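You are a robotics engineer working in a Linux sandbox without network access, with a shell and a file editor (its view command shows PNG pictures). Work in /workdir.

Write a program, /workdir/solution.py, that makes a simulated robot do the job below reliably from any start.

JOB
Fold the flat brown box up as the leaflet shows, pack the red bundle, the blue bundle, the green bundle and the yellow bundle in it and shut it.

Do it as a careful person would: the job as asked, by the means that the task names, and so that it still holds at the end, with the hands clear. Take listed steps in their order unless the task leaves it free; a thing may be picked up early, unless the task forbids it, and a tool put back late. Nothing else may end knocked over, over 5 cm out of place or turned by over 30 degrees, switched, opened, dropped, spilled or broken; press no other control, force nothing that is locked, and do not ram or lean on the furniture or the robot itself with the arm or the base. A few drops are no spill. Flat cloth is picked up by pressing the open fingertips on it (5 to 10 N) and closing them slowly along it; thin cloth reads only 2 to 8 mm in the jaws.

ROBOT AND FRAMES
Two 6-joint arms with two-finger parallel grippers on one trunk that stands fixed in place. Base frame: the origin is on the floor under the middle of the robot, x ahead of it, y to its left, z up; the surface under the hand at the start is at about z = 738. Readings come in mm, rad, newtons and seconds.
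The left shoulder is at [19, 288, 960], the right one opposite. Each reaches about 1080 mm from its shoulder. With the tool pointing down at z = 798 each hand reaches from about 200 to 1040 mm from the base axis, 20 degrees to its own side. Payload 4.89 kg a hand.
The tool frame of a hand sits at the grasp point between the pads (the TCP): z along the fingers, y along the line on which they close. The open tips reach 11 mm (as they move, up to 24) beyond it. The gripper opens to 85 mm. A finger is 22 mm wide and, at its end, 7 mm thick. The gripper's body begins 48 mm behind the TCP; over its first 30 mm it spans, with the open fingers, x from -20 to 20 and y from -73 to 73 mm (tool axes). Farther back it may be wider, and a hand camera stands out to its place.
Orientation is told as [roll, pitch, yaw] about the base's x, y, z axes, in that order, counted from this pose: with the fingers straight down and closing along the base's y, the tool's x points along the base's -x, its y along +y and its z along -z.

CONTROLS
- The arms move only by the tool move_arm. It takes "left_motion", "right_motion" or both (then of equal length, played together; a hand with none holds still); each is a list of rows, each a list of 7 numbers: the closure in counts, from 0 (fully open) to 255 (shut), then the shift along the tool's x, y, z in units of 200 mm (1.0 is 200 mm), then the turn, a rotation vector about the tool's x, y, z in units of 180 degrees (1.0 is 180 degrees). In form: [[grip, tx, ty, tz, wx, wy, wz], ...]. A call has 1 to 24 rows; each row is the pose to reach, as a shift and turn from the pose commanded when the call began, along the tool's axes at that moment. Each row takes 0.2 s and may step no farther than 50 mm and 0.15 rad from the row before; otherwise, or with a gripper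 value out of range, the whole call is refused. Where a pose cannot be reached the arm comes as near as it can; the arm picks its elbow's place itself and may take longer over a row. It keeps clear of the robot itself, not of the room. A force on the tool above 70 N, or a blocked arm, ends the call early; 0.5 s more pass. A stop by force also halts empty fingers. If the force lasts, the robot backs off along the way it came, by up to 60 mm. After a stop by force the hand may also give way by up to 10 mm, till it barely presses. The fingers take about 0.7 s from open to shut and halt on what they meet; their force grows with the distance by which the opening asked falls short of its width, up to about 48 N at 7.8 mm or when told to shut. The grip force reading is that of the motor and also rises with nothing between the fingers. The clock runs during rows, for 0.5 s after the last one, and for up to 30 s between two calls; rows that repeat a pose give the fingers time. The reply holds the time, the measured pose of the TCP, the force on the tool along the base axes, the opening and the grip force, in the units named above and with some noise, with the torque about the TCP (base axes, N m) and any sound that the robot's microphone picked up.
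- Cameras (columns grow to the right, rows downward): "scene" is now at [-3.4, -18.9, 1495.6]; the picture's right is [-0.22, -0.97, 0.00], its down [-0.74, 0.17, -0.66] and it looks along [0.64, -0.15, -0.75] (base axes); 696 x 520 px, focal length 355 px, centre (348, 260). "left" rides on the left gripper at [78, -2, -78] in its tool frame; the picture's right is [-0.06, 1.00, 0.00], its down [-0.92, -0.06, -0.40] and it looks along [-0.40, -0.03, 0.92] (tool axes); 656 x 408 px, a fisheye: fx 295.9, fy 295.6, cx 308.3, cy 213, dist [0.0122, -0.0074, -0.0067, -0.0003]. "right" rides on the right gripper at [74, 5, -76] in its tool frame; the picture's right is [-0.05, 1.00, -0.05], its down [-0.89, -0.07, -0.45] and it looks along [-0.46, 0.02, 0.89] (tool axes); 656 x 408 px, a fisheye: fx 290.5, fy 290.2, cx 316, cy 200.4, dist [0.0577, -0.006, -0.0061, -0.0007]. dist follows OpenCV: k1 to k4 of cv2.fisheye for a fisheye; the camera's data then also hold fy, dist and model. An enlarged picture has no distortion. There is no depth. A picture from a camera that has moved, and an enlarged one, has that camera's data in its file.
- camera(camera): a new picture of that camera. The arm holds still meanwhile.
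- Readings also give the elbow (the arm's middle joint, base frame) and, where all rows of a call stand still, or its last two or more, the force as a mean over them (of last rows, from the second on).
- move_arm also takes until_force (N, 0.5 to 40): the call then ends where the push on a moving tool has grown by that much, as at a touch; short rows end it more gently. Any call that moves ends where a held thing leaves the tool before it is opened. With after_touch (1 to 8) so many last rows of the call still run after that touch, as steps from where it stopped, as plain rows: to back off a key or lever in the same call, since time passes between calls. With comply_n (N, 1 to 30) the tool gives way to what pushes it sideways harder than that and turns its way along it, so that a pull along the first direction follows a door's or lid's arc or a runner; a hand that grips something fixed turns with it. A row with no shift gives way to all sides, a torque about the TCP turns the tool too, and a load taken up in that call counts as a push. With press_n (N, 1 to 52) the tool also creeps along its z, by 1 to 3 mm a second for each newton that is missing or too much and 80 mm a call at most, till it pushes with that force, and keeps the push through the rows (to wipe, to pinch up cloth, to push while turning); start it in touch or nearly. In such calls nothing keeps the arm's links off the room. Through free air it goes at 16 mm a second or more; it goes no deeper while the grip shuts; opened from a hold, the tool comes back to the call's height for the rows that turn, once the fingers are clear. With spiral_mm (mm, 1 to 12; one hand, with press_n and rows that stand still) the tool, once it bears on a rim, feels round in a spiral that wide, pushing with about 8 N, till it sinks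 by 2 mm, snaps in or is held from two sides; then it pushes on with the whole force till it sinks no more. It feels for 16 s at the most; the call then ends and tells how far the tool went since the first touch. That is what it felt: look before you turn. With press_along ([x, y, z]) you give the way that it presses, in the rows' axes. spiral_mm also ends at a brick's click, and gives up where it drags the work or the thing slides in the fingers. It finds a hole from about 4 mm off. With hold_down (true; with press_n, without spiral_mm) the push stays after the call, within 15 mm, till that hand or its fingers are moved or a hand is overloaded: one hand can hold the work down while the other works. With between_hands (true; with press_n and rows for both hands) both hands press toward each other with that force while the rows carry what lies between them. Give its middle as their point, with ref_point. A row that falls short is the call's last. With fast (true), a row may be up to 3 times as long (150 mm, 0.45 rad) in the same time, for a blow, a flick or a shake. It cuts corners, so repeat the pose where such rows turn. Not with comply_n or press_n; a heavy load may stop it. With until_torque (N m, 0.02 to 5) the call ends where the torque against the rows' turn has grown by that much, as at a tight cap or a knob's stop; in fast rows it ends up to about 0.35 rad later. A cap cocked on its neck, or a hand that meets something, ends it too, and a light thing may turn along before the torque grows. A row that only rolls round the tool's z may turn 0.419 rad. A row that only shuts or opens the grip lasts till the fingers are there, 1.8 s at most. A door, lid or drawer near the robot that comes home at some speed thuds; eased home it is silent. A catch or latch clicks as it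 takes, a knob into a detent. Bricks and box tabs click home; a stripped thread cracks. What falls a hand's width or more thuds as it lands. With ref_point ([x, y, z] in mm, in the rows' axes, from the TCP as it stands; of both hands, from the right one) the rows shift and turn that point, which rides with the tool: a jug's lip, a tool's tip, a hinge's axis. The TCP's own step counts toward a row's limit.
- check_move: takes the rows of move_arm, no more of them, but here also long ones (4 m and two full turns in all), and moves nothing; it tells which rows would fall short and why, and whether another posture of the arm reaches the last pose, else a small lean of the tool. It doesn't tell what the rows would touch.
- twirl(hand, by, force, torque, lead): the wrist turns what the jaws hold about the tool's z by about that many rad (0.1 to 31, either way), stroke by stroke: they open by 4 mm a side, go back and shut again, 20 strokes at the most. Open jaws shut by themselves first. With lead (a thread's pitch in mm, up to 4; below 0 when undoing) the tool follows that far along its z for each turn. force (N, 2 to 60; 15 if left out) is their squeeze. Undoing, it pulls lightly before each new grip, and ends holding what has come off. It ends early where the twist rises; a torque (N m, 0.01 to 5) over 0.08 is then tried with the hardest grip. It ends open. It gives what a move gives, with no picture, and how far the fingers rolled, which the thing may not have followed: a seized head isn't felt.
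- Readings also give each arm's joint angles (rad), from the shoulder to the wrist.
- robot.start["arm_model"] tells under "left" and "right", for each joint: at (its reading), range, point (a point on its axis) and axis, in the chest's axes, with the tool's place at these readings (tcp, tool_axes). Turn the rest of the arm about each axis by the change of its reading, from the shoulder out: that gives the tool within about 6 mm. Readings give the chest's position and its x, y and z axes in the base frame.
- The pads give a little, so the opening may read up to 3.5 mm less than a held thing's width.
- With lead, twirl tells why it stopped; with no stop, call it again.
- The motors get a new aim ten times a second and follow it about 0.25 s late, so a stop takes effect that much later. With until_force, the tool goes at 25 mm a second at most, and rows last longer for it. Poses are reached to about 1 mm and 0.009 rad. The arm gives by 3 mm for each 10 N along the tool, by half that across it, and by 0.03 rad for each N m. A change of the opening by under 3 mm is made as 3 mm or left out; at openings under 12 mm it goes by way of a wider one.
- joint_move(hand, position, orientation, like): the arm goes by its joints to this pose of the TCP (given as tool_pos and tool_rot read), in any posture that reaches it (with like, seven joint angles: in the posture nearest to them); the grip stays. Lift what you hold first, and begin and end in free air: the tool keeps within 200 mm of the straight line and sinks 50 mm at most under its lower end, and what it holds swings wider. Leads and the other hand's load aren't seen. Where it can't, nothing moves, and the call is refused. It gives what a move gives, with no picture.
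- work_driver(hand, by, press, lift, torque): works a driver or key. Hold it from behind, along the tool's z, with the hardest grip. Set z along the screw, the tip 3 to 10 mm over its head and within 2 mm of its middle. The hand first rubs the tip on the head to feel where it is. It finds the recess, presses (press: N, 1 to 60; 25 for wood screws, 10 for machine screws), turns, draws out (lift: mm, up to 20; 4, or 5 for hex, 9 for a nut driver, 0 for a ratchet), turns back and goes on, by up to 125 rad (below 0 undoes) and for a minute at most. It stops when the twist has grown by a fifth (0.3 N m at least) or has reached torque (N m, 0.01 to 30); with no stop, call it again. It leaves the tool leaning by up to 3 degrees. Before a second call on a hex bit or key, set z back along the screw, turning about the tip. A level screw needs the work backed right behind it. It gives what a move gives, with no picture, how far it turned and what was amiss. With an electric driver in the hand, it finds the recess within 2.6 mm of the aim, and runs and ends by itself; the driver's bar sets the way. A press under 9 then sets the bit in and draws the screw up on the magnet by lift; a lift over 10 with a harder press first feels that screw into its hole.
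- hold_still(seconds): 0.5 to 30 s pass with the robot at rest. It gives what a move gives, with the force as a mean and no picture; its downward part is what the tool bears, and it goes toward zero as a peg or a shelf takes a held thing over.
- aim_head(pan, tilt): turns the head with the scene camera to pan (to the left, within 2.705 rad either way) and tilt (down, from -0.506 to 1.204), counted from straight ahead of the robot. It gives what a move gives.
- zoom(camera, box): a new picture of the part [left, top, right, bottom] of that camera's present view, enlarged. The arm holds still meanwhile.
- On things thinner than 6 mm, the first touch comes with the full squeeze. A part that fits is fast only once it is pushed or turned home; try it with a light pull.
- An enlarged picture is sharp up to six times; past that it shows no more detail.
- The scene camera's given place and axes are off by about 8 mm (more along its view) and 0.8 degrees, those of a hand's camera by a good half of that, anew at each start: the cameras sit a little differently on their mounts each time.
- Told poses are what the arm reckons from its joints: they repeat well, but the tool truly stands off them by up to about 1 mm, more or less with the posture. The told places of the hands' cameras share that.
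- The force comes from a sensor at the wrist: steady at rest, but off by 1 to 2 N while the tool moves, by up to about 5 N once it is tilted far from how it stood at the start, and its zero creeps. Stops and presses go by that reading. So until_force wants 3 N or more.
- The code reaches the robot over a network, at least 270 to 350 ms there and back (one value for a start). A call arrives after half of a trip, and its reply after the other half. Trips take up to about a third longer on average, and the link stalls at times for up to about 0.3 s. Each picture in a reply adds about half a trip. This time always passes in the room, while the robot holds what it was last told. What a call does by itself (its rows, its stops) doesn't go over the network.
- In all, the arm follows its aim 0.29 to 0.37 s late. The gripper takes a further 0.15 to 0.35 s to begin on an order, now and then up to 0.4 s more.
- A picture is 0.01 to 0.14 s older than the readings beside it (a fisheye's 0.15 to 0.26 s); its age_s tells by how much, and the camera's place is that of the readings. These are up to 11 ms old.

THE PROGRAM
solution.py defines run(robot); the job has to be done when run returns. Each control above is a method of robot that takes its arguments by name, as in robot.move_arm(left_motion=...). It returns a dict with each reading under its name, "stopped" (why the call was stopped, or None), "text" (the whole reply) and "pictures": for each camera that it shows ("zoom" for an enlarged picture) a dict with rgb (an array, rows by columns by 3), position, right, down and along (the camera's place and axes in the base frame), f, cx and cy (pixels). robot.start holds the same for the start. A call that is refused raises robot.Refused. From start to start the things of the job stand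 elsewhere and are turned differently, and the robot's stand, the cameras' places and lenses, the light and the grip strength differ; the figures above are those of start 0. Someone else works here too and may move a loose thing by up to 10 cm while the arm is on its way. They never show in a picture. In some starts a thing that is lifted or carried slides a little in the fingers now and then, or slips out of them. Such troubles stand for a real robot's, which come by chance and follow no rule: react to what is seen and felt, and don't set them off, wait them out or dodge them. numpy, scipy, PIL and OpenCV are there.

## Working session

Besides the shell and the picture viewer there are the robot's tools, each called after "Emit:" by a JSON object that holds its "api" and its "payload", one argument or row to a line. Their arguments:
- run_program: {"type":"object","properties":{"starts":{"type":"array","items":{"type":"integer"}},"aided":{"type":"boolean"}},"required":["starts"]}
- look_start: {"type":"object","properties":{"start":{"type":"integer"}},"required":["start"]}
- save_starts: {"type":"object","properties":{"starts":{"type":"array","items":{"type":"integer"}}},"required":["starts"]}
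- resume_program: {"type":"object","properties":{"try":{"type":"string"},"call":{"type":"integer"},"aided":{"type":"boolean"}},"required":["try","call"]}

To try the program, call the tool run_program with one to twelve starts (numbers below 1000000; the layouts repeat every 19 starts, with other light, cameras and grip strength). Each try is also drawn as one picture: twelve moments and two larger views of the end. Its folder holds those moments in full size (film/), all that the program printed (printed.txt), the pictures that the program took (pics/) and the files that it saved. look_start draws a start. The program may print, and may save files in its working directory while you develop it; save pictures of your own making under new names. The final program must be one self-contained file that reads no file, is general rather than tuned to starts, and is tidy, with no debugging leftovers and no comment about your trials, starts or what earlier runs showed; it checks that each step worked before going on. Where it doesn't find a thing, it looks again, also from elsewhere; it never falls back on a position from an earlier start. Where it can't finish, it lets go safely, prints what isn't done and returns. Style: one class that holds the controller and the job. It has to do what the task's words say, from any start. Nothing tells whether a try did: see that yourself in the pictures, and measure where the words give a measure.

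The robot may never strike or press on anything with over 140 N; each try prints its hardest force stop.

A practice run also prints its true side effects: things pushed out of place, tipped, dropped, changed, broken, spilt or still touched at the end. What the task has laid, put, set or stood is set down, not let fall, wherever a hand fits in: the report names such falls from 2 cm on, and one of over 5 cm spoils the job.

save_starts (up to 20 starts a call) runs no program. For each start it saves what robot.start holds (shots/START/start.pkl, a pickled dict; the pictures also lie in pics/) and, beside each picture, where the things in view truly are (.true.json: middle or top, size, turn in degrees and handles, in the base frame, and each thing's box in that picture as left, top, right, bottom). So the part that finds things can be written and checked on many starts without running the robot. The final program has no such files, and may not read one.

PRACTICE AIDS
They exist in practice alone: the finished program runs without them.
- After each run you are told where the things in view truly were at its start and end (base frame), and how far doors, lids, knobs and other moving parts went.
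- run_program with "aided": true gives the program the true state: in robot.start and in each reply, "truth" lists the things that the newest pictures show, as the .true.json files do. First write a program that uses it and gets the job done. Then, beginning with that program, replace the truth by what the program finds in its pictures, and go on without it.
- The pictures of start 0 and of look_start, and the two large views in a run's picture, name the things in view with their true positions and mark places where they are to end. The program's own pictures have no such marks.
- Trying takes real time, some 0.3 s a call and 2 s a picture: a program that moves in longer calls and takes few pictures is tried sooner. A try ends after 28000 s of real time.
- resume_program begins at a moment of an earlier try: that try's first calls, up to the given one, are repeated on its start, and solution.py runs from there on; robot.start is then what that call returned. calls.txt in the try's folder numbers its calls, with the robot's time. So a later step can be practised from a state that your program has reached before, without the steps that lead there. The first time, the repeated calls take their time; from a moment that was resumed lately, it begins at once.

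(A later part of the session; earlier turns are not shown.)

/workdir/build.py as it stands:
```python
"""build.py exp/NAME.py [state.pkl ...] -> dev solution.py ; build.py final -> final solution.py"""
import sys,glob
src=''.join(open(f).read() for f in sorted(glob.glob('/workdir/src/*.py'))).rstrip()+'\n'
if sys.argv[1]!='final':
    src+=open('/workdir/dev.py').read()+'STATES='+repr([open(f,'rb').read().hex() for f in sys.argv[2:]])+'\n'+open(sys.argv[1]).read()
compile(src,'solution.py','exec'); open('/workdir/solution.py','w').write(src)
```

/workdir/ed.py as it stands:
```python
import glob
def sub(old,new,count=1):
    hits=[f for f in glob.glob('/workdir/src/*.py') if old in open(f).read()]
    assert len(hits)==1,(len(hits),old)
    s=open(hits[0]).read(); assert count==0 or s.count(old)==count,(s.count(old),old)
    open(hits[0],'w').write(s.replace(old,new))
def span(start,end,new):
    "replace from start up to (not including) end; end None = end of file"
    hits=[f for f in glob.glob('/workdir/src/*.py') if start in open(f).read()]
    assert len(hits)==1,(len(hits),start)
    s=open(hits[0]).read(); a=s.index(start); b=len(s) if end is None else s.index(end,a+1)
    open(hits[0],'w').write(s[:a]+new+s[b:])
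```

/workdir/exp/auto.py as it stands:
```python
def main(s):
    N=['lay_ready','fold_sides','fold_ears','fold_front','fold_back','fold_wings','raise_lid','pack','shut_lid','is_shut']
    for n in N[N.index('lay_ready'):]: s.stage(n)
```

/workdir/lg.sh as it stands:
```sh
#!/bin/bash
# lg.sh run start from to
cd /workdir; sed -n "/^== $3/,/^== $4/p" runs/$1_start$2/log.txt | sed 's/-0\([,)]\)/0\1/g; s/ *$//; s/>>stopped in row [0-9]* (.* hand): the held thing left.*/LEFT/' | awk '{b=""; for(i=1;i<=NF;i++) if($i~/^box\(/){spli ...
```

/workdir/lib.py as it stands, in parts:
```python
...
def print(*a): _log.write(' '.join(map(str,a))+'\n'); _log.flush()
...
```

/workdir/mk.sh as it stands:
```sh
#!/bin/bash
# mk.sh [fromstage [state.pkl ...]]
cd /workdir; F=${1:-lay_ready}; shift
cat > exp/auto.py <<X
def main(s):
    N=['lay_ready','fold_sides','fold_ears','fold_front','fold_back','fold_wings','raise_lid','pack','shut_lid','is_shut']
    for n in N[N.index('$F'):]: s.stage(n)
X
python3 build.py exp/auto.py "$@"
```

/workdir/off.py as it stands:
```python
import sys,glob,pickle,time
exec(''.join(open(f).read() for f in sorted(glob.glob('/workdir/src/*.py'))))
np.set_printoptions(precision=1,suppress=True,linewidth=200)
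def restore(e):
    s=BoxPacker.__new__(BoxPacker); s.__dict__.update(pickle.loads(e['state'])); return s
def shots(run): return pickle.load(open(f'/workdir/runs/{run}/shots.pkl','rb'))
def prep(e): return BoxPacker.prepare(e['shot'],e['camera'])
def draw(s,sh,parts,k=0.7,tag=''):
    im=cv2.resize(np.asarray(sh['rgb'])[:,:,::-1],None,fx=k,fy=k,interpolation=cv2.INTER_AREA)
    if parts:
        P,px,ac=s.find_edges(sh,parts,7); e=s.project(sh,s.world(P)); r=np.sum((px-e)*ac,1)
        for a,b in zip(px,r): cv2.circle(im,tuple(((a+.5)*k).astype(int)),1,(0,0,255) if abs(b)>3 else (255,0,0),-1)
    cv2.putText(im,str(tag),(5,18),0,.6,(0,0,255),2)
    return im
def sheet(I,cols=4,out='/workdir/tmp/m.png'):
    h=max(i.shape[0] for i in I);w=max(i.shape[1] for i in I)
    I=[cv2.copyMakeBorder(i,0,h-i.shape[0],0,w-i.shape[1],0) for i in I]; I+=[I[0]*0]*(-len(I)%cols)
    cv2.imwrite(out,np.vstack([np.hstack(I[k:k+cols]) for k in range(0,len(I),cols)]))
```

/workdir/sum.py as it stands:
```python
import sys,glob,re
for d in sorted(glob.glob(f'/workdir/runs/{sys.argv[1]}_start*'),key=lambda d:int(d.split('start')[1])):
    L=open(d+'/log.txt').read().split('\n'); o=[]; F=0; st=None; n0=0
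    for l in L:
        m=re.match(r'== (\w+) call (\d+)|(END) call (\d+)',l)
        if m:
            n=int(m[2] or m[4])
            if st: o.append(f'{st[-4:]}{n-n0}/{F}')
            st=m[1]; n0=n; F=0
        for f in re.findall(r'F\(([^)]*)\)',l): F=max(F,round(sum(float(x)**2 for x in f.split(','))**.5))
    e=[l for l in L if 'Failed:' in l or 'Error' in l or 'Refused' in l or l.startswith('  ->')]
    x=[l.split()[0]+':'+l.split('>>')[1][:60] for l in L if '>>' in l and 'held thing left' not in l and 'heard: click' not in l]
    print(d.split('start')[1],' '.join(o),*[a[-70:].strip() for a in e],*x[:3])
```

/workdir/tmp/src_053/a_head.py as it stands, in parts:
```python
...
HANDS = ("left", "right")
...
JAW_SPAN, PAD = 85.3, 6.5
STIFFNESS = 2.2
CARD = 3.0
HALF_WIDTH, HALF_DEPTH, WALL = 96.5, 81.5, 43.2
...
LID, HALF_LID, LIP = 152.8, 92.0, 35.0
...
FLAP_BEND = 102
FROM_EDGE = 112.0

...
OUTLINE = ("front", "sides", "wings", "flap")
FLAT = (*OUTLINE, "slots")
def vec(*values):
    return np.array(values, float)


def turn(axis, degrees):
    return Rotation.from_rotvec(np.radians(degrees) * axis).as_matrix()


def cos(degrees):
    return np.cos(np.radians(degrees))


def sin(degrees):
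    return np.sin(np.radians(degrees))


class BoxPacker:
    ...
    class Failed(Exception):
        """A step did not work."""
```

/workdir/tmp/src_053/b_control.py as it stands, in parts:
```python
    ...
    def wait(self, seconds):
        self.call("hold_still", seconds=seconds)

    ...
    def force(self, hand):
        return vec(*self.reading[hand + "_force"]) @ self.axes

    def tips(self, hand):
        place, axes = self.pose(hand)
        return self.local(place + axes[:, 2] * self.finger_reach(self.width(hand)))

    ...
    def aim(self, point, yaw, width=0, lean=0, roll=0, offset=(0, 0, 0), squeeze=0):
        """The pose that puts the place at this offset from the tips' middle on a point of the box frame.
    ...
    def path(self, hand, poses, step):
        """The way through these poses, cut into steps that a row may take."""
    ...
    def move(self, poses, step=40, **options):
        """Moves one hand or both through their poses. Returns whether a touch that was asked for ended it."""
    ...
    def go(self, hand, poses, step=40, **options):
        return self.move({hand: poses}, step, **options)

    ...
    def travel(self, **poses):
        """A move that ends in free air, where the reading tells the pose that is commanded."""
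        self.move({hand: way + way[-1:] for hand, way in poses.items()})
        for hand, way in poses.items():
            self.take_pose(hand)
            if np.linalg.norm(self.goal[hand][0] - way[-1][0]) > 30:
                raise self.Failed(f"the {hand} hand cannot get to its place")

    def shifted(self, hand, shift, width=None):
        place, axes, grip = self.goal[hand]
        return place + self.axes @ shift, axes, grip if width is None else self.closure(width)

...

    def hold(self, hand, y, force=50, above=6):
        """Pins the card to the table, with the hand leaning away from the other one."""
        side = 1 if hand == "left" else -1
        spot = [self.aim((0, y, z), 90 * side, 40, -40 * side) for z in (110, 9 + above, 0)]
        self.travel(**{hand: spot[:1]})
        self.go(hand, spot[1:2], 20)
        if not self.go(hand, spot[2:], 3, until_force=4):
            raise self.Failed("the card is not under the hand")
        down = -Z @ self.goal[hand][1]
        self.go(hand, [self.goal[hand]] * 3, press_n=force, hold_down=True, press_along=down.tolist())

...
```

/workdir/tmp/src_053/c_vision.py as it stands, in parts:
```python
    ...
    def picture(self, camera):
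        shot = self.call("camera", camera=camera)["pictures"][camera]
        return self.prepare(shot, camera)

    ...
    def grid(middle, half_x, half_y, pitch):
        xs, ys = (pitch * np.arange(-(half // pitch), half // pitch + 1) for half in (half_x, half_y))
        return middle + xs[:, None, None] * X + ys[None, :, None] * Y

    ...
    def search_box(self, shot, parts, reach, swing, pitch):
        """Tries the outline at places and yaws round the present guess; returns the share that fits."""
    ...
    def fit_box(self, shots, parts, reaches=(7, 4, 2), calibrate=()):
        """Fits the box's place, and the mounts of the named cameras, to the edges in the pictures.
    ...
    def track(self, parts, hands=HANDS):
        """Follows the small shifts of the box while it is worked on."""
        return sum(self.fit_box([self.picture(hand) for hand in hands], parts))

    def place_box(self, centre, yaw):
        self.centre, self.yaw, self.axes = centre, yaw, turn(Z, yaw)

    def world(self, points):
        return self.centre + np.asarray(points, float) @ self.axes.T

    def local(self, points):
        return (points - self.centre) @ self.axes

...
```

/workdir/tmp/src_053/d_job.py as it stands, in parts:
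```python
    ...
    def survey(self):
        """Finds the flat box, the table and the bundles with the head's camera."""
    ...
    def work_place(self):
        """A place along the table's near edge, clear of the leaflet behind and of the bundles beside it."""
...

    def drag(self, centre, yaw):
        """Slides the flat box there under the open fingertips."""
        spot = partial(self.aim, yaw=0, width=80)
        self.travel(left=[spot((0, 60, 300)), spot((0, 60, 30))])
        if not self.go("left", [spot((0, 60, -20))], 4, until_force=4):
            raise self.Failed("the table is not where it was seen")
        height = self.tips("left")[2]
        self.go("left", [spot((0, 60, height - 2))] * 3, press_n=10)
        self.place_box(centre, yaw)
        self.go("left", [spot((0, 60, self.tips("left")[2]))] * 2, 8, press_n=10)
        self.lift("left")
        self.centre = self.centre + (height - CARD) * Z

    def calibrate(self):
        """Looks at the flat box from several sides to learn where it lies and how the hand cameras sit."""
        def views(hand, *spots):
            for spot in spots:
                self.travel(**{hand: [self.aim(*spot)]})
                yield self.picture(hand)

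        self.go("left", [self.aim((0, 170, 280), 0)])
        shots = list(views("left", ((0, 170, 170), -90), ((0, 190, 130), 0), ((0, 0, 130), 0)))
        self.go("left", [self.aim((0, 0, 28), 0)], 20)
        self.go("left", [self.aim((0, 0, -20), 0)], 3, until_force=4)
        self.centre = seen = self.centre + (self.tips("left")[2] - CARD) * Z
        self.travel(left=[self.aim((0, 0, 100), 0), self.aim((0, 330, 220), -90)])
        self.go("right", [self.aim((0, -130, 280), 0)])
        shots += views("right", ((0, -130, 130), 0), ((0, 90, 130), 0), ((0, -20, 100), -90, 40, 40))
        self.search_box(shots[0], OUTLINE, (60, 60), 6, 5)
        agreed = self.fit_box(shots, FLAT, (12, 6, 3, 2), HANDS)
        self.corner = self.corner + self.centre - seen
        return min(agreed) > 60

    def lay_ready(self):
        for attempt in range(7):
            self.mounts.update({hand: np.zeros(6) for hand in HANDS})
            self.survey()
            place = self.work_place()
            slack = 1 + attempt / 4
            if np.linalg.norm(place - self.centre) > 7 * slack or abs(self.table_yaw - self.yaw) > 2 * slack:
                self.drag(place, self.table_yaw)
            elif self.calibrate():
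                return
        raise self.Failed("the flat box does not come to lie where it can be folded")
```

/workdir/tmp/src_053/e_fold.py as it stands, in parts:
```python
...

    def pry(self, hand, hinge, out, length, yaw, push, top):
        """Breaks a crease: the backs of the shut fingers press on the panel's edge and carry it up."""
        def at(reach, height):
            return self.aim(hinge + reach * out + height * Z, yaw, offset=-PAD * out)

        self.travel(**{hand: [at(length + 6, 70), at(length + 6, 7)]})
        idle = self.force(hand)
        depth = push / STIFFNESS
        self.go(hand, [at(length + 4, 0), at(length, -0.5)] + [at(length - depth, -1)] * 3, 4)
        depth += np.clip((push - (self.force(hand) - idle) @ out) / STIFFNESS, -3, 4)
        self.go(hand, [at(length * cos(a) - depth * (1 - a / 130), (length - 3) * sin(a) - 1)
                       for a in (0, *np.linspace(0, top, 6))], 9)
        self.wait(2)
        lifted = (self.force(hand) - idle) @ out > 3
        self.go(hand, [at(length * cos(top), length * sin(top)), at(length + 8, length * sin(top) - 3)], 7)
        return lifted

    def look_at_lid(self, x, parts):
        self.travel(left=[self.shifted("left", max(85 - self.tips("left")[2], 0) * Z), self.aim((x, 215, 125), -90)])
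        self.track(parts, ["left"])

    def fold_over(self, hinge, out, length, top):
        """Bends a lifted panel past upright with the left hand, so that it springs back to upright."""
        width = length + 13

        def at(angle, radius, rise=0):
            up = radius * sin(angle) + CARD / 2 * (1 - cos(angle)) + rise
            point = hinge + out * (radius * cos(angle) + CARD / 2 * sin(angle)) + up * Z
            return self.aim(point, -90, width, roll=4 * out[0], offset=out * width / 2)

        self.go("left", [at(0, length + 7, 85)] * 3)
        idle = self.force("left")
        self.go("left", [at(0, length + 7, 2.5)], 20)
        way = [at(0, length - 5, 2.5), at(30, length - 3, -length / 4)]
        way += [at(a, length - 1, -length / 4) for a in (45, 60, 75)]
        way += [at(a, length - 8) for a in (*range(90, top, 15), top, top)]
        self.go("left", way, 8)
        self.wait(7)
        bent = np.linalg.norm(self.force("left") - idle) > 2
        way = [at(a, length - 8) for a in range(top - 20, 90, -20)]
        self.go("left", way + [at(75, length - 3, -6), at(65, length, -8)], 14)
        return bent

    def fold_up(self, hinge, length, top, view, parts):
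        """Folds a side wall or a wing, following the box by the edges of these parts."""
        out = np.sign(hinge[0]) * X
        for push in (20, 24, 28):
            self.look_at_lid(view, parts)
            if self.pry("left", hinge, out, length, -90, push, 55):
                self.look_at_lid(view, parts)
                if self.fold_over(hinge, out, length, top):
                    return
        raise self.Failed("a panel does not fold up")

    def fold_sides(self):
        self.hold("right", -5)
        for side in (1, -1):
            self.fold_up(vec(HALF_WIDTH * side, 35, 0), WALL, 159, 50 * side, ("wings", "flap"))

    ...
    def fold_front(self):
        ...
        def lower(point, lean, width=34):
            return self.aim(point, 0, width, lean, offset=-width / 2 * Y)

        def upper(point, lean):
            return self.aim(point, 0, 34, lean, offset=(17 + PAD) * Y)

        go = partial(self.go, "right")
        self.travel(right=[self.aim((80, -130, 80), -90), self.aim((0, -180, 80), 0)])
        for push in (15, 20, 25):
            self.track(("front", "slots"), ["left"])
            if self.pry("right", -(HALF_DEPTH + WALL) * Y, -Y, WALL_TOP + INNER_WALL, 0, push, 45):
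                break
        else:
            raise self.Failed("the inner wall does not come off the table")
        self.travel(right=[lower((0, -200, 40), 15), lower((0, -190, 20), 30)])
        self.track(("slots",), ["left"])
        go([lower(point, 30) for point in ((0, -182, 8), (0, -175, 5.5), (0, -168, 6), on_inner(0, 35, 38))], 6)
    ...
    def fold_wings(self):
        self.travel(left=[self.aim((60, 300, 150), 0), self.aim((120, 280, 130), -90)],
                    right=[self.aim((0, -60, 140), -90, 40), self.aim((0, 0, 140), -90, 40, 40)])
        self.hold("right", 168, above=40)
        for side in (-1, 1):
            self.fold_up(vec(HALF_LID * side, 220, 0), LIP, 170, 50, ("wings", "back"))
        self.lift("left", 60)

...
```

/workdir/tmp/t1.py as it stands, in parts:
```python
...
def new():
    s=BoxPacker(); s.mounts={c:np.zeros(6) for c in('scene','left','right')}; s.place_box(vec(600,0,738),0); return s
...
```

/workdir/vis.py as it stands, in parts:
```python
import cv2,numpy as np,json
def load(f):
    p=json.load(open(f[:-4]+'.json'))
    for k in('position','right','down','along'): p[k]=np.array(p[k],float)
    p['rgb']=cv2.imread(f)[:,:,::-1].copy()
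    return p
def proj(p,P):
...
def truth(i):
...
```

```bash
cd /workdir && for s in 38 42 45 43 39 44 46; do echo "--- $s"; ./lg.sh 054 $s lay_ready fold_sides | grep -E "^[0-9]+ l\([-0-9]*,[-0-9]*,-?[0-9]{1,2}\)" | grep -vE ",(2[6-9]|[3-9][0-9])\)F" | head -9 | sed 's/w8[0-9]//' | awk '{printf "%s| ", $0}' | cut -c1-420; echo; done
cat > tmp/c4.py <<'E'
from off import *
for st in (38,42,45,43):
    S=[e for e in shots(f'054_start{st}') if e['camera']=='scene'][1::2]
    print(st,*['(%.0f,%.0f,%.1f)'%(*s.local(s.work_place())[:2],s.table_yaw-s.yaw) for s in map(restore,S)])
E
./py tmp/c4.py; ./lg.sh 054 39 fold_sides END | grep -E "^(3[7-9]|4[0-7]|6[6-9]|7[3-6]|8[0-3]) "
```

```text
--- 38
6 l(1,61,3)F(0,-1,2)  touch| 7 l(0,59,3)F(1,0,7) | 8 l(8,60,3)F(0,0,0)w78 box(16.4,-2.0,0.0)+5.2 LEFT| 9 l(2,60,3)F(5,0,9)w79 | 16 l(0,59,3)F(0,0,1)  touch| 17 l(0,60,3)F(-2,0,9) | 18 l(6,60,3)F(0,0,1) box(15.5,-2.3,-0.1)+5.2 LEFT| 19 l(3,60,3)F(4,0,8) | 26 l(0,59,3)F(0,0,2)  touch| 

--- 42
6 l(1,61,11)F(0,0,2)  touch| 7 l(1,60,11)F(0,2,10) | 8 l(0,59,10)F(0,0,14)w78 box(-0.2,0.9,8.0)+8.0| 16 l(0,60,3)F(0,0,0)  touch| 17 l(1,60,3)F(0,0,8)w79 | 18 l(0,60,4)F(0,0,0) box(2.0,0.7,0.2)+7.6 LEFT| 19 l(1,59,3)F(-4,0,15)w79 | 27 l(0,60,3)F(0,0,1)  touch| 28 l(0,59,3)F(-2,2,10) | 

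--- 45
6 l(0,61,12)F(1,0,0)  touch| 7 l(0,60,12)F(0,1,11) | 8 l(1,59,10)F(5,0,8) box(31.9,-11.3,9.0)-7.4| 16 l(1,59,3)F(0,0,1)  touch| 17 l(1,60,3)F(1,0,10) | 18 l(1,60,3)F(4,-2,9) box(20.2,-5.2,0.2)-7.1| 26 l(1,60,3)F(1,-1,1)  touch| 27 l(1,60,3)F(4,0,9) | 28 l(0,60,3)F(3,-1,10) box(18.1,-2.7,0.2)-6.4| 

--- 43
6 l(0,60,-5)F(0,0,2)  touch| 7 l(0,60,-6)F(-3,-1,10) | 8 l(3,61,-6)F(3,-1,9) box(49.8,10.1,-8.0)+7.5| 15 l(0,61,3)F(0,1,1)  touch| 16 l(0,60,2)F(-2,2,11) | 17 l(2,60,3)F(3,0,8) box(43.7,8.1,0.5)+7.5| 24 l(0,60,3)F(0,0,2)  touch| 25 l(0,60,3)F(-3,-1,11) | 26 l(2,61,3)F(4,0,7) box(43.8,8.1,0.5)+7.5| 

--- 39
6 l(0,60,3)F(0,0,1)  touch| 7 l(0,60,2)F(-3,1,12) box(-2.6,-5.4,0.0)-0.4| 8 l(75,60,5)F(0,0,-1) box(56.3,-4.2,0.0)-6.3 LEFT| 9 l(0,59,2)F(1,1,9) box(-3.3,-4.1,0.0)-1.2| 23 l(1,-1,3)F(-1,0,1)w0  touch| 

--- 44
6 l(1,60,14)F(0,0,1)  touch| 7 l(0,60,14)F(0,1,11) | 8 l(1,59,14)F(3,-2,8) box(-20.6,-7.6,11.0)-2.3| 15 l(0,60,3)F(1,0,1)  touch| 16 l(0,60,3)F(-1,1,11) | 17 l(0,59,2)F(0,-3,9) box(-13.8,-3.9,-0.1)-1.1| 31 l(0,-1,3)F(0,0,1)w0  touch| 

--- 46
6 l(0,60,13)F(0,0,1)  touch| 7 l(0,60,12)F(-2,0,11) | 8 l(23,35,13)F(0,0,2)w79 red(-5,-278,24) box(38.1,-31.9,10.0)+1.4 LEFT| 9 l(2,58,12)F(2,-2,10) box(15.7,-11.7,10.0)+0.0| 23 l(0,1,3)F(0,0,1)w0  touch| 

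38 (-20,2,-5.5) (-16,2,-5.4) (-16,2,-5.4) (-12,1,-5.3) (-12,1,-5.3) (-12,1,-5.3) (-12,1,-5.3)
42 (-94,44,-25.2) (-8,1,-7.7) (-8,1,-6.8) (-8,1,-6.7) (-8,1,-6.4) (-4,0,-6.1) (-4,0,-5.6)
45 (-95,-12,7.1) (-17,8,6.9) (-0,3,6.3) (4,1,6.7) (4,2,6.7) (4,2,6.6) (4,1,6.6)
43 (-48,6,-6.8) (-48,6,-6.7) (-48,6,-6.7) (-48,6,-6.7) (-48,6,-6.7) (-48,6,-6.7) (-48,6,-6.7)
38 l(154,36,8)F(0,0,0)w0 
39 l(144,36,1)F(17,1,0)w0 
40 l(122,34,32)F(0,0,0)w0 
41 l(122,34,32)F(0,0,0)w0 
42 l(154,34,31)F(-1,0,0)w0 
43 l(49,214,125)F(0,0,0)w0 
45 l(152,35,6)F(-1,0,0)w0 
46 l(143,36,1)F(17,1,0)w0 
47 l(121,35,32)F(0,0,-1)w0 fs=4 box(-1.5,-0.5,0.0)+0.5
66 l(-153,36,7)F(0,0,0)w0 
67 l(-140,36,-1)F(-9,1,1)w0 box(3.5,-0.5,0.0)-0.7
68 l(-120,35,32)F(-1,0,0)w0 box(6.0,-1.1,0.0)-0.9
69 l(-120,35,32)F(-1,1,0)w0 
73 l(-152,35,7)F(0,0,0)w0 
74 l(-140,35,-1)F(-14,2,4)w0 box(3.0,-0.8,0.0)-0.6
75 l(-119,36,32)F(0,0,-1)w0 box(5.6,-1.0,0.0)-0.9
76 l(-119,35,32)F(0,0,0)w0 
80 l(-152,36,6)F(-1,1,0)w0 
81 l(-140,36,0)F(-20,3,4)w0 box(2.4,-0.6,0.0)-0.7
82 l(-117,35,32)F(0,0,0)w0 ns=5 box(4.2,-1.1,0.0)-1.0
83 l(-118,35,32)F(0,0,0)w0 
```

```bash
cd /workdir
cat > tmp/c5.py <<'E'
from t1 import *
import os
for i in range(19):
    T={**truth(i+19),**truth(i)}
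    if os.path.exists(f'survey/{i}.pkl'): T.update(pickle.load(open(f'survey/{i}.pkl','rb'))['T'])
    b=T['flat brown box']; s=new(); s.place_box(vec(*b['centre']),b['yaw']); o=f'{i}'
    l=T.get('leaflet')
    if l:
        if i==0: print(l)
        A=turn(Z,l['yaw']); 
        for p in ((140,-68,0),(127,245,0),(127,190,0)):
            q=(s.world(p)-l['centre'])@A; o+=' %.0f/%.0f'%(abs(q[1])-l['size'][1]/2,abs(q[0])-l['size'][0]/2)
    P=np.vstack([vec(*t['centre'])+s.grid(vec(0,0,0),14,54,2).reshape(-1,3)@turn(Z,t['yaw']).T for n,t in T.items() if 'bundle' in n]); L=s.local(P); L=L[abs(L[:,0])<15]
    print(o,'front',round(-172.5-L[:,1].max()) if len(L) else '-',end=' | ')
E
./py tmp/c5.py; for s in 44 46; do ./lg.sh 054 $s fold_sides fold_ears | grep -E "l\(-?1[2-4][0-9],3.,-?[0-9]+\).*w0" | tr '\n' '|'; echo; done
```

```text
{'name': 'leaflet', 'centre': [783.0, 136.0, 871.0], 'size': [420.0, 193.0, 265.0], 'yaw': -97.0, 'tilt': 0, 'foot_top_z': [738.0, 1004.0]}
0 47/-122 146/-1 130/-54 front - | 1 47/-61 11/-48 20/-102 front 55 | 2 -2/-151 16/162 15/107 front 44 | 3 front 32 | 4 front 171 | 5 63/-163 92/55 90/-0 front 53 | 6 75/-135 55/27 61/-27 front 29 | 7 47/-207 16/105 24/51 front 77 | 8 50/-76 112/-37 103/-92 front 42 | 9 13/-199 10/92 13/37 front 83 | 10 front - | 11 front 76 | 12 front 264 | 13 75/-78 33/-31 43/-86 front 212 | 14 68/-135 187/155 169/103 front 313 | 15 front - | 16 40/-157 96/45 89/-9 front 138 | 17 27/-143 89/164 80/110 front 257 | 18 112/-112 54/-0 66/-54 front - | 47 l(144,35,1)F(17,-2,0)w0 |48 l(126,36,35)F(10,0,5)w0 fs=55 |49 l(126,36,35)F(10,1,5)w0 |61 l(-142,35,-1)F(-15,2,6)w0 box(1.8,-0.0,-0.1)-0.3|62 l(-123,35,32)F(-8,2,4)w0 ns=56 box(3.2,-0.2,-0.1)-0.5|63 l(-123,35,32)F(-7,2,3)w0 |
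39 l(143,36,1)F(17,1,0)w0 |40 l(126,36,35)F(10,3,5)w0 fs=54 |41 l(125,36,35)F(9,2,4)w0 |53 l(-142,36,-1)F(-14,0,6)w0 box(2.0,0.4,0.2)-0.7|54 l(-125,36,33)F(-11,3,5)w0 ns=52 box(3.6,0.1,0.2)-0.9|55 l(-124,36,33)F(-10,3,5)w0 |
```

```bash
cd /workdir && python3 - <<'E'
from ed import *
sub("FROM_EDGE = 112.0","FROM_EDGE = 104.0")
span('''    def drag(self, centre, yaw):''','''    def calibrate''','''    def slide(self, centre, yaw):
        """Slides the flat box there, caged between the shut fingertips in two opposite notches of its outline."""
        def cage(gap, height):
            return {"left": self.aim((121.7 + 1.5 * gap, 135.6 + 0.7 * gap, height), 0),
                    "right": self.aim((-105 - gap, -141 - gap, height), 0)}

        def both(*cages):
            return {hand: [poses[hand] for poses in cages] for hand in HANDS}

        self.travel(**both(cage(6, 110), cage(6, 14)))
        self.move(both(cage(6, -0.5), cage(6, -0.5), cage(0, -0.5)), 5)
        way = []
        for place, heading in zip(np.linspace(self.centre, centre, 12), np.linspace(self.yaw, yaw, 12)):
            self.place_box(place, heading)
            way.append(cage(0, -0.5))
        self.move(both(*way), 8)
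        self.travel(**both(cage(3, 0), cage(3, 0), cage(3, 100)))

''')
span('''    def calibrate(self):''',None,'''    def calibrate(self):
        """Looks at the flat box from several sides to learn where it lies and how the hand cameras sit."""
        def views(hand, *spots):
            for spot in spots:
                self.travel(**{hand: [self.aim(*spot)]})
                yield self.picture(hand)

        self.mounts.update({hand: np.zeros(6) for hand in HANDS})
        corner, skew, expected = self.local(self.corner), self.table_yaw - self.yaw, self.centre
        self.go("left", [self.aim((0, 170, 280), 0)])
        shots = list(views("left", ((0, 170, 170), -90), ((0, 190, 130), 0), ((0, 0, 130), 0)))
        self.go("left", [self.aim((0, 0, 28), 0)], 20)
        self.go("left", [self.aim((0, 0, -20), 0)], 3, until_force=4)
        self.centre = self.centre + (self.tips("left")[2] - CARD) * Z
        self.travel(left=[self.aim((0, 0, 100), 0), self.aim((0, 330, 220), -90)])
        self.go("right", [self.aim((0, -130, 280), 0)])
        shots += views("right", ((0, -130, 130), 0), ((0, 90, 130), 0), ((0, -20, 100), -90, 40, 40))
        self.search_box(shots[0], OUTLINE, (40, 40), 3, 5)
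        agreed = self.fit_box(shots, FLAT, (12, 6, 3, 2), HANDS)
        self.corner, self.table_yaw = self.world(corner), self.yaw + skew
        return min(agreed) > 60 and np.linalg.norm(self.local(expected)[:2]) < 35

    def lay_ready(self):
        """Brings the flat box to the table's edge, with its near side hanging over."""
        for _ in range(4):
            self.survey()
            if self.calibrate():
                self.slide(self.work_place(), self.table_yaw)
                if self.look_at_lid(0, OUTLINE) > 90:
                    return
        raise self.Failed("the flat box does not come to lie where it can be folded")
''')
span('''    def pry(self''','''    def fold_over''','''    def pry(self, hand, hinge, out, length, yaw, push, top):
        """Breaks a crease: the backs of the shut fingers press on the panel's edge and carry it up."""
        def at(reach, height):
            return self.aim(hinge + reach * out + height * Z, yaw, offset=-PAD * out)

        self.travel(**{hand: [at(length + 7, 70), at(length + 7, 9)]})
        idle = self.force(hand)
        sink = 2 if out[0] < 0 else 5
        self.go(hand, [at(length + 7, -sink)] * 2 + [at(length + 2, -sink)], 5)
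        depth = 0
        for _ in range(4):
            lack = push - (self.force(hand) - idle) @ out
            if lack > 2.5:
                depth += lack / STIFFNESS if depth == 0 else min(lack / STIFFNESS + 1, 3)
                self.go(hand, [at(length - depth, -sink)] * 3, 4)
        angles = np.linspace(0, top, 7)
        self.go(hand, [at(length * cos(a) - depth * min(1, 1.2 - a / 90), (length - 1) * sin(a) - sink) for a in angles], 9)
        self.wait(2)
        lifted = (self.force(hand) - idle) @ out > 3
        self.go(hand, [at(length * cos(top), length * sin(top)), at(length + 8, length * sin(top) - 3)], 7)
        return lifted

    def look_at_lid(self, x, parts):
        self.travel(left=[self.shifted("left", max(85 - self.tips("left")[2], 0) * Z), self.aim((x, 215, 125), -90)])
        return self.track(parts, ["left"])

''')
sub('''    def fold_up(self, hinge, length, top, view, parts):''','''    def fold_up(self, hinge, length, top, view, parts):''')
sub('''        for push in (20, 24, 28):''','''        for push in (25, 30, 34, 34) if out[0] > 0 else (16, 22, 28):''')
sub('''self.fold_over(hinge, out, length, top):''','''self.fold_over(hinge + 37 * Y, out, length, top):''')
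sub("vec(HALF_WIDTH * side, 35, 0)","vec(HALF_WIDTH * side, -2, 0)")
sub("vec(HALF_LID * side, 220, 0)","vec(HALF_LID * side, 183, 0)")
sub("for push in (15, 20, 25):","for push in (18, 24, 30, 32):")
sub("def hold(self, hand, y, force=50, above=6):","def hold(self, hand, y, force=52, above=6):")
sub("self.go(hand, [self.goal[hand]] * 3, press_n=force","self.go(hand, [self.goal[hand]] * 6, press_n=force")
E
./mk.sh
```

```text
(no output)
```

Emit:
{"api": "run_program", "payload": {
  "starts": [39,41,43],
  "aided": true
}}

```text
start 39: the program ran to its end; ended at 873 s after 372 calls; force stops 0; side effects: none; picture: runs/055_start39/film.png
truly, at the start (base frame, mm): flat brown box middle [622.0, 85.0, 739.0], turned 1.0 degrees; red bundle middle [831.0, -104.0, 750.0], turned -21.0 degrees; flat brown box inside top [622.0, 86.0, 741.0], turned 1.0 degrees; blue bundle middle [681.0, -153.0, 750.0], turned 96.0 degrees; green bundle middle [676.0, -286.0, 750.0], turned -99.0 degrees; yellow bundle middle [621.0, -234.0, 750.0], turned -74.0 degrees; flat brown box lid middle [619.0, 286.0, 739.0], turned to 0.0 degrees (shut 90.0, open 0.0); flat brown box back wall middle [620.0, 188.0, 739.0], turned to -0.0 degrees (shut 90.0, open 0.0); flat brown box right lid wing middle [727.0, 291.0, 739.0], turned to 0.0 degrees (shut 90.0, open 0.0); flat brown box right back ear middle [738.0, 190.0, 739.0], turned to 0.0 degrees (shut 90.0, open 0.0); leaflet middle [879.0, 190.0, 871.0], turned -80.0 degrees; flat brown box lid flap middle [617.0, 379.0, 739.0], turned to 0.0 degrees (shut 90.0, open 0.0); flat brown box left lid wing middle [510.0, 287.0, 739.0], turned to 0.0 degrees (shut 90.0, open 0.0); flat brown box left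 back ear middle [503.0, 185.0, 739.0], turned to 0.0 degrees (shut 90.0, open 0.0); flat brown box right side middle [741.0, 87.0, 739.0], turned to 0.0 degrees (shut 90.0, open 0.0); flat brown box left side middle [504.0, 82.0, 739.0], turned to 0.0 degrees (shut 90.0, open 0.0)
truly, at the end (base frame, mm): flat brown box middle [532.0, 65.0, 739.0], turned 9.0 degrees; red bundle middle [596.0, 77.0, 753.0], turned -171.0 degrees; flat brown box inside top [532.0, 67.0, 741.0], turned 9.0 degrees; blue bundle middle [562.0, 72.0, 753.0], turned 10.0 degrees; green bundle middle [519.0, 64.0, 753.0], turned -170.0 degrees; yellow bundle middle [472.0, 57.0, 753.0], turned -171.0 degrees; flat brown box back wall middle [519.0, 147.0, 761.0], turned to 87.2 degrees (shut 90.0, open 0.0); flat brown box right back ear middle [591.0, 154.0, 761.0], turned to 89.3 degrees (shut 90.0, open 0.0); flat brown box left back ear middle [449.0, 131.0, 761.0], turned to 89.3 degrees (shut 90.0, open 0.0); flat brown box lid middle [531.0, 72.0, 779.0], turned to 95.2 degrees (shut 90.0, open 0.0); flat brown box right lid wing middle [621.0, 85.0, 763.0], turned to 95.7 degrees (shut 90.0, open 0.0); flat brown box left lid wing middle [442.0, 55.0, 763.0], turned to 93.4 degrees (shut 90.0, open 0.0); flat brown box right side middle [628.0, 81.0, 761.0], turned to 89.6 degrees (shut 90.0, open 0.0); flat brown box left side middle [437.0, 50.0, 761.0], turned to 89.6 degrees (shut 90.0, open 0.0); flat brown box lid flap middle [544.0, -4.0, 759.0], turned to 84.3 degrees (shut 90.0, open 0.0); flat brown box wall top middle [545.0, -12.0, 783.0], turned to 86.3 degrees (shut 90.0, open 0.0)
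truly, parts that move: flat brown box lid turns from 90 (shut) to 0 (open) degrees: 0 at the start, -0.6 to 95.2 on the way, 95.2 at the end; flat brown box back wall turns from 90 (shut) to 0 (open) degrees: -0 at the start, -0 to 90.6 on the way, 87.2 at the end; flat brown box right lid wing turns from 90 (shut) to 0 (open) degrees: 0 at the start, 0 to 162 on the way, 95.7 at the end; flat brown box right back ear turns from 90 (shut) to 0 (open) degrees: 0 at the start, -26.3 to 154.4 on the way, 89.3 at the end; flat brown box lid flap turns from 90 (shut) to 0 (open) degrees: 0 at the start, -26.8 to 102.4 on the way, 84.3 at the end; flat brown box left lid wing turns from 90 (shut) to 0 (open) degrees: 0 at the start, 0 to 163.1 on the way, 93.4 at the end; flat brown box left back ear turns from 90 (shut) to 0 (open) degrees: 0 at the start, -44.8 to 153.2 on the way, 89.3 at the end; flat brown box right side turns from 90 (shut) to 0 (open) degrees: 0 at the start, 0 to 145.4 on the way, 89.6 at the end

start 41: the program ran to its end; ended at 324 s after 129 calls; force stops 0; side effects: flat box is still touched; picture: runs/055_start41/film.png
truly, at the start (base frame, mm): flat brown box middle [614.0, -146.0, 747.0], turned -26.0 degrees; red bundle middle [651.0, -430.0, 759.0], turned 64.0 degrees; flat brown box inside top [615.0, -145.0, 748.0], turned -26.0 degrees; blue bundle middle [597.0, -596.0, 759.0], turned 118.0 degrees; green bundle middle [459.0, -579.0, 759.0], turned -62.0 degrees; yellow bundle middle [514.0, -368.0, 759.0], turned 22.0 degrees; flat brown box left back ear middle [553.0, -2.0, 747.0], turned to 0.0 degrees (shut 90.0, open 0.0); flat brown box left side middle [508.0, -94.0, 747.0], turned to 0.0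 degrees (shut 90.0, open 0.0); flat brown box back wall middle [659.0, -53.0, 747.0], turned to -0.0 degrees (shut 90.0, open 0.0); flat brown box left lid wing middle [606.0, 85.0, 747.0], turned to 0.0 degrees (shut 90.0, open 0.0); flat brown box inner wall middle [547.0, -283.0, 747.0], turned to 0.0 degrees (shut 90.0, open 0.0); flat brown box lid middle [702.0, 35.0, 747.0], turned to 0.0 degrees (shut 90.0, open 0.0); flat brown box left front ear middle [462.0, -189.0, 747.0], turned to -0.0 degrees (shut 90.0, open 0.0); flat brown box wall top middle [558.0, -261.0, 747.0], turned to -0.0 degrees (shut 90.0, open 0.0); flat brown box front wall middle [569.0, -239.0, 747.0], turned to -0.0 degrees (shut 90.0, open 0.0); flat brown box right back ear middle [765.0, -106.0, 747.0], turned to 0.0 degrees (shut 90.0, open 0.0)
truly, at the end (base frame, mm): flat brown box middle [549.0, -115.0, 747.0], turned -13.0 degrees; red bundle middle [651.0, -430.0, 759.0], turned 64.0 degrees; flat brown box inside top [550.0, -113.0, 748.0], turned -13.0 degrees; blue bundle middle [597.0, -596.0, 759.0], turned 118.0 degrees; green bundle middle [459.0, -579.0, 759.0], turned -62.0 degrees; yellow bundle middle [513.0, -371.0, 759.0], turned 20.0 degrees; flat brown box inner wall middle [529.0, -202.0, 796.0], turned to 71.9 degrees (shut 90.0, open 0.0); flat brown box wall top middle [525.0, -221.0, 784.0], turned to 30.1 degrees (shut 90.0, open 0.0); flat brown box back wall middle [573.0, -14.0, 747.0], turned to 0.0 degrees (shut 90.0, open 0.0); flat brown box front wall middle [528.0, -207.0, 764.0], turned to 51.7 degrees (shut 90.0, open 0.0); flat brown box right back ear middle [640.0, -52.0, 770.0], turned to 81.4 degrees (shut 90.0, open 0.0); flat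 brown box left back ear middle [497.0, -18.0, 768.0], turned to 81.2 degrees (shut 90.0, open 0.0); flat brown box right front ear middle [600.0, -210.0, 770.0], turned to 83.9 degrees (shut 90.0, open 0.0); flat brown box left front ear middle [464.0, -176.0, 768.0], turned to 86.8 degrees (shut 90.0, open 0.0); flat brown box left side middle [455.0, -93.0, 768.0], turned to 89.6 degrees (shut 90.0, open 0.0); flat brown box right side middle [645.0, -137.0, 768.0], turned to 85.8 degrees (shut 90.0, open 0.0)
truly, parts that move: flat brown box left back ear turns from 90 (shut) to 0 (open) degrees: 0 at the start, -47.6 to 153.6 on the way, 81.2 at the end; flat brown box left side turns from 90 (shut) to 0 (open) degrees: 0 at the start, -1.1 to 151.3 on the way, 89.6 at the end; flat brown box back wall turns from 90 (shut) to 0 (open) degrees: -0 at the start, -0 to -0 on the way, 0 at the end; flat brown box left lid wing turns from 90 (shut) to 0 (open) degrees: 0 at the start, 0 to 0 on the way, 0 at the end; flat brown box inner wall turns from 90 (shut) to 0 (open) degrees: 0 at the start, 0 to 122.9 on the way, 71.9 at the end; flat brown box lid turns from 90 (shut) to 0 (open) degrees: 0 at the start, 0 to 0 on the way, -0 at the end; flat brown box left front ear turns from 90 (shut) to 0 (open) degrees: -0 at the start, -47.6 to 153.1 on the way, 86.8 at the end; flat brown box wall top turns from 90 (shut) to 0 (open) degrees: -0 at the start, -0 to 57.2 on the way, 30.1 at the end

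start 43: the program ran to its end; ended at 348 s after 141 calls; force stops 0; side effects: flat box is still touched; picture: runs/055_start43/film.png
truly, at the start (base frame, mm): flat brown box middle [625.0, 21.0, 732.0], turned 8.0 degrees; red bundle middle [653.0, -383.0, 742.0], turned 166.0 degrees; flat brown box inside top [625.0, 23.0, 733.0], turned 8.0 degrees; blue bundle middle [521.0, -325.0, 742.0], turned 164.0 degrees; green bundle middle [636.0, -217.0, 742.0], turned -110.0 degrees; yellow bundle middle [752.0, -312.0, 742.0], turned -8.0 degrees; flat brown box back wall middle [610.0, 124.0, 732.0], turned to -0.0 degrees (shut 90.0, open 0.0); flat brown box right side middle [742.0, 38.0, 732.0], turned to 0.0 degrees (shut 90.0, open 0.0); flat brown box right back ear middle [727.0, 139.0, 732.0], turned to 0.0 degrees (shut 90.0, open 0.0); flat brown box front wall middle [639.0, -81.0, 732.0], turned to -0.0 degrees (shut 90.0, open 0.0); flat brown box left side middle [508.0, 5.0, 732.0], turned to 0.0 degrees (shut 90.0, open 0.0); flat brown box left back ear middle [494.0, 107.0, 732.0], turned to 0.0 degrees (shut 90.0, open 0.0); flat brown box lid middle [597.0, 221.0, 732.0], turned to 0.0 degrees (shut 90.0, open 0.0); flat brown box wall top middle [643.0, -106.0, 732.0], turned to -0.0 degrees (shut 90.0, open 0.0); flat brown box right front ear middle [756.0, -66.0, 732.0], turned to -0.0 degrees (shut 90.0, open 0.0); flat brown box right lid wing middle [704.0, 239.0, 732.0], turned to 0.0 degrees (shut 90.0, open 0.0)
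truly, at the end (base frame, mm): flat brown box middle [575.0, 21.0, 732.0], turned 1.0 degrees; red bundle middle [653.0, -383.0, 742.0], turned 166.0 degrees; flat brown box inside top [575.0, 23.0, 733.0], turned 1.0 degrees; blue bundle middle [521.0, -325.0, 742.0], turned 164.0 degrees; green bundle middle [636.0, -217.0, 742.0], turned -110.0 degrees; yellow bundle middle [752.0, -312.0, 742.0], turned -8.0 degrees; flat brown box inner wall middle [577.0, -69.0, 782.0], turned to 71.1 degrees (shut 90.0, open 0.0); flat brown box wall top middle [577.0, -87.0, 769.0], turned to 30.1 degrees (shut 90.0, open 0.0); flat brown box back wall middle [574.0, 124.0, 732.0], turned to 0.0 degrees (shut 90.0, open 0.0); flat brown box front wall middle [577.0, -74.0, 749.0], turned to 52.3 degrees (shut 90.0, open 0.0); flat brown box left back ear middle [501.0, 101.0, 754.0], turned to 82.3 degrees (shut 90.0, open 0.0); flat brown box right back ear middle [648.0, 104.0, 754.0], turned to 81.8 degrees (shut 90.0, open 0.0); flat brown box left front ear middle [507.0, -60.0, 754.0], turned to 86.2 degrees (shut 90.0, open 0.0); flat brown box right front ear middle [647.0, -59.0, 755.0], turned to 84.8 degrees (shut 90.0, open 0.0); flat brown box left side middle [478.0, 20.0, 753.0], turned to 88.7 degrees (shut 90.0, open 0.0); flat brown box right side middle [673.0, 22.0, 753.0], turned to 86.9 degrees (shut 90.0, open 0.0)
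truly, parts that move: flat brown box back wall turns from 90 (shut) to 0 (open) degrees: -0 at the start, -0 to -0 on the way, 0 at the end; flat brown box right side turns from 90 (shut) to 0 (open) degrees: 0 at the start, 0 to 146.5 on the way, 86.9 at the end; flat brown box right back ear turns from 90 (shut) to 0 (open) degrees: 0 at the start, -27.9 to 154.8 on the way, 81.8 at the end; flat brown box front wall turns from 90 (shut) to 0 (open) degrees: -0 at the start, -0 to 91.8 on the way, 52.3 at the end; flat brown box left side turns from 90 (shut) to 0 (open) degrees: 0 at the start, -0.1 to 149.8 on the way, 88.7 at the end; flat brown box left back ear turns from 90 (shut) to 0 (open) degrees: 0 at the start, -41.8 to 154.3 on the way, 82.3 at the end; flat brown box lid turns from 90 (shut) to 0 (open) degrees: 0 at the start, 0 to 0 on the way, -0 at the end; flat brown box wall top turns from 90 (shut) to 0 (open) degrees: -0 at the start, -0 to 57.2 on the way, 30.1 at the end
```

```bash
cd /workdir && python3 sum.py 055
```

```text
39 eady54/6 ides77/52 ears32/52 ront39/30 back10/4 ings63/51 _lid14/24 pack68/2 _lid12/20 shut3/2 -> True
41 eady27/5 ides36/52 ears32/52 ront34/25 BoxPacker.Failed: the inner wall's tabs did not click into their slots
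43 eady27/4 ides52/52 ears32/52 ront30/24 BoxPacker.Failed: the inner wall's tabs did not click into their slots
```

```bash
cd /workdir && ./lg.sh 055 41 fold_front END | sed -n 2,24p; echo;  ./lg.sh 055 43 fold_front END | sed -n 4,18p; echo; ./lg.sh 055 39 lay_ready fold_sides | grep -E "fit|search" | tr '\n' '|'; echo; for s in 39 43; do ./lg.sh 055 $s fold_sides fold_ears | grep -E "l\(-?1[2-5][0-9],-?[0-9],-?[0-9]+\).*w0" | grep -v ",9)F" | sed 's/w0//' | cut -d' ' -f2- | uniq | tr '\n' '|' | cut -c1-1300; echo; done
```

```text
96 r(0,-181,80)F(1,1,0)w0 
fit ['l'] [68] box(-0.2,1.6,0.3)-0.0
98 r(0,-186,9)F(0,0,0)w0 
99 r(1,-184,0)F(-2,-9,16)w0 
100 r(1,-178,0)F(-1,-9,16)w0 
101 r(1,-176,0)F(-2,-12,16)w0 
102 r(1,-175,0)F(-2,-20,15)w0 
103 r(1,-162,31)F(0,-14,7)w0 iw=26 top=19 
104 r(1,-162,31)F(0,-13,7)w0 
105 r(0,-187,31)F(0,0,-1)w0 iw=10 top=6 
106 r(1,-175,31)F(-2,-1,7)w34 yellow(23,-246,30) 
fit ['l'] [36] box(-0.5,1.4,0.3)+0.1
108 r(-1,-144,27)F(-1,-4,1)w34 yellow(22,-257,14) iw=15 top=11 fw=5 
109 r(-1,-127,55)F(-1,-2,-1)w34 iw=20 top=16 fw=22 
110 r(-1,-92,79)F(1,-3,2)w34 fw=54 ffe=83 fs=84 nfe=84 ns=86 
111 r(-1,-43,78)F(-1,-6,3)w34 iw=22 top=21 fw=92 ffe=102 nfe=107 
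112 r(-1,-43,78)F(-1,-6,3)w34 
113 r(-1,-171,42)F(-1,-1,2)w34 iw=11 top=9 fw=51 ffe=81 nfe=83 
114 r(-1,-74,54)F(-2,-3,6)w34 top=28 iw=24 fw=92 ffe=104 nfe=110 fs=80 ns=83 
115 r(-1,-66,35)F(-2,2,10)w35 top=46 iw=77 fw=88 ffe=90 nfe=90 fs=83 
116 r(0,-72,30)F(1,5,13)w20 iw=101 fs=85 ns=85 
117 r(-1,-68,25)F(-1,1,3)w28 top=44 iw=97 
118 r(-1,-68,7)F(-1,3,1)w29 iw=109 

114 r(1,-187,8)F(0,-1,0)w0 
115 r(1,-182,0)F(0,-4,13)w0 
116 r(1,-178,0)F(0,-19,14)w0 
117 r(2,-165,31)F(0,-14,7)w0 iw=27 top=17 
118 r(2,-165,31)F(0,-13,7)w0 
119 r(0,-187,31)F(0,0,0)w0 iw=10 top=4 
120 r(0,-175,29)F(-1,-2,-1)w34 
fit ['l'] [37] box(1.0,-0.6,0.4)-0.0
122 r(0,-143,28)F(0,-3,-2)w34 iw=17 top=10 fw=8 
123 r(-1,-127,57)F(0,-3,-2)w34 iw=20 top=13 fw=26 
124 r(0,-92,80)F(0,-4,-1)w34 fw=58 nfe=85 fs=85 ns=86 ffe=84 
125 r(0,-43,80)F(-1,-5,3)w34 iw=26 top=21 fw=91 nfe=98 ffe=96 
126 r(0,-42,80)F(-1,-5,3)w34 
127 r(0,-171,44)F(-1,-1,0)w34 iw=12 top=9 fw=51 nfe=83 ffe=82 
128 r(0,-73,56)F(-1,-5,4)w34 iw=26 top=28 fw=92 nfe=105 ffe=102 fs=82 ns=83 

search 0.99 box(-6.2,-2.9,0.0)-2.1|fit ['s'] [350] box(-3.8,-5.2,0.0)-0.4|search 0.67 box(6.9,-0.7,-0.1)-0.3|fit ['l', 'l', 'l', 'r', 'r', 'r'] [254, 309, 331, 291, 328, 208] box(0.2,0.1,-0.1)-0.2|fit ['l'] [43] box(37.4,0.3,-0.1)-0.1|search 0.79 box(-8.5,-6.4,-0.1)-0.5|fit ['s'] [267] box(-3.4,-4.5,-0.1)-0.0|search 0.62 box(7.1,-1.8,-0.2)-0.0|fit ['l', 'l', 'l', 'r', 'r', 'r'] [182, 241, 284, 228, 278, 132] box(0.5,0.2,-0.2)+0.1|fit ['l'] [160] box(0.2,-0.0,-0.2)+0.1|
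l(151,-2,0)F(3,0,10) |l(145,-2,0)F(17,-2,7) |l(144,-1,0)F(21,-2,6) |l(142,-1,0)F(24,0,6) box(-1.0,-0.0,-0.2)+0.5|l(154,-2,32)F(0,0,0) |l(151,-2,0)F(3,-1,10) |l(144,-2,0)F(22,-1,6) |l(141,-1,0)F(23,0,6) box(-1.7,-0.1,-0.2)+0.4|l(140,-1,0)F(26,1,5) box(-3.5,0.0,-0.2)+0.6|l(137,0,0)F(28,1,4) box(-5.5,0.2,-0.2)+0.8|l(154,-2,32)F(0,0,0) |l(153,-2,8)F(-1,0,0) |l(151,-2,0)F(3,0,10) |l(143,-1,0)F(24,-2,5) box(-1.1,0.2,-0.2)+0.4|l(142,-1,0)F(28,0,4) box(-2.2,-0.2,-0.2)+0.6|l(140,-1,0)F(31,2,3) box(-4.0,-0.0,-0.2)+0.6|l(138,0,0)F(32,2,3) box(-5.4,0.1,-0.2)+0.9|l(154,-2,32)F(-1,1,0) |l(151,-3,0)F(5,0,8) |l(146,-1,2)F(32,1,6) fs=8 box(-3.9,0.1,-0.2)+0.6|l(124,-2,33)F(8,3,6) fs=62 |l(124,-2,33)F(8,3,6) |l(154,-2,33)F(-1,0,0) fs=32 box(-1.1,-0.1,-0.2)+0.3|l(-148,-1,-2)F(-1,1,0) |l(-141,-1,-3)F(-8,1,1) box(3.5,-0.2,-0.2)-0.3|l(-139,-2,-3)F(-9,0,1) box(5.4,-0.6,-0.2)-0.3|l(-137,-2,-3)F(-11,-2,1) box(7.6,-0.7,-0.2)-0.3|l(-134,-2,-3)F(-14,0,2) box(10.2,-1.2,-0.2)-0.4|l(-154,-2,32)F(0,0,0) ns=25 |l(-149,-2,-2)F(-1,0,-1) |l(-142,-2,0)F(-20,1,8) ns=27 box(5.0,-0.4,-0.2)-0.1|l(-124,-1,32)F(-4,0,-1) ns=61 |l(-124,-1,32)F(-4,-1,-1) |l(-154,-2,32)F(-1,1,0) ns=32 |

l(151,-2,0)F(3,0,11) |l(144,-2,0)F(17,0,7) |l(143,-2,0)F(24,-2,6) |l(120,-2,29)F(0,1,0) |l(154,-2,32)F(0,0,0) |l(151,-2,0)F(4,0,11) |l(144,-2,0)F(23,-2,5) |l(143,-2,0)F(30,-3,3) |l(154,-2,32)F(0,0,0) |l(151,-2,0)F(5,0,9) |l(150,-2,5)F(43,-4,10) fs=13 |l(123,-2,35)F(9,1,10) fs=68 |l(123,-2,35)F(8,1,10) |l(153,-2,32)F(-1,0,0) fs=36 |l(-149,-3,-2)F(-1,1,0) |l(-145,-2,-2)F(-15,0,1) |l(-127,-2,32)F(-7,3,2) ns=56 |l(-126,-2,33)F(-7,3,2) |l(-155,-2,33)F(0,0,0) ns=28 |
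```

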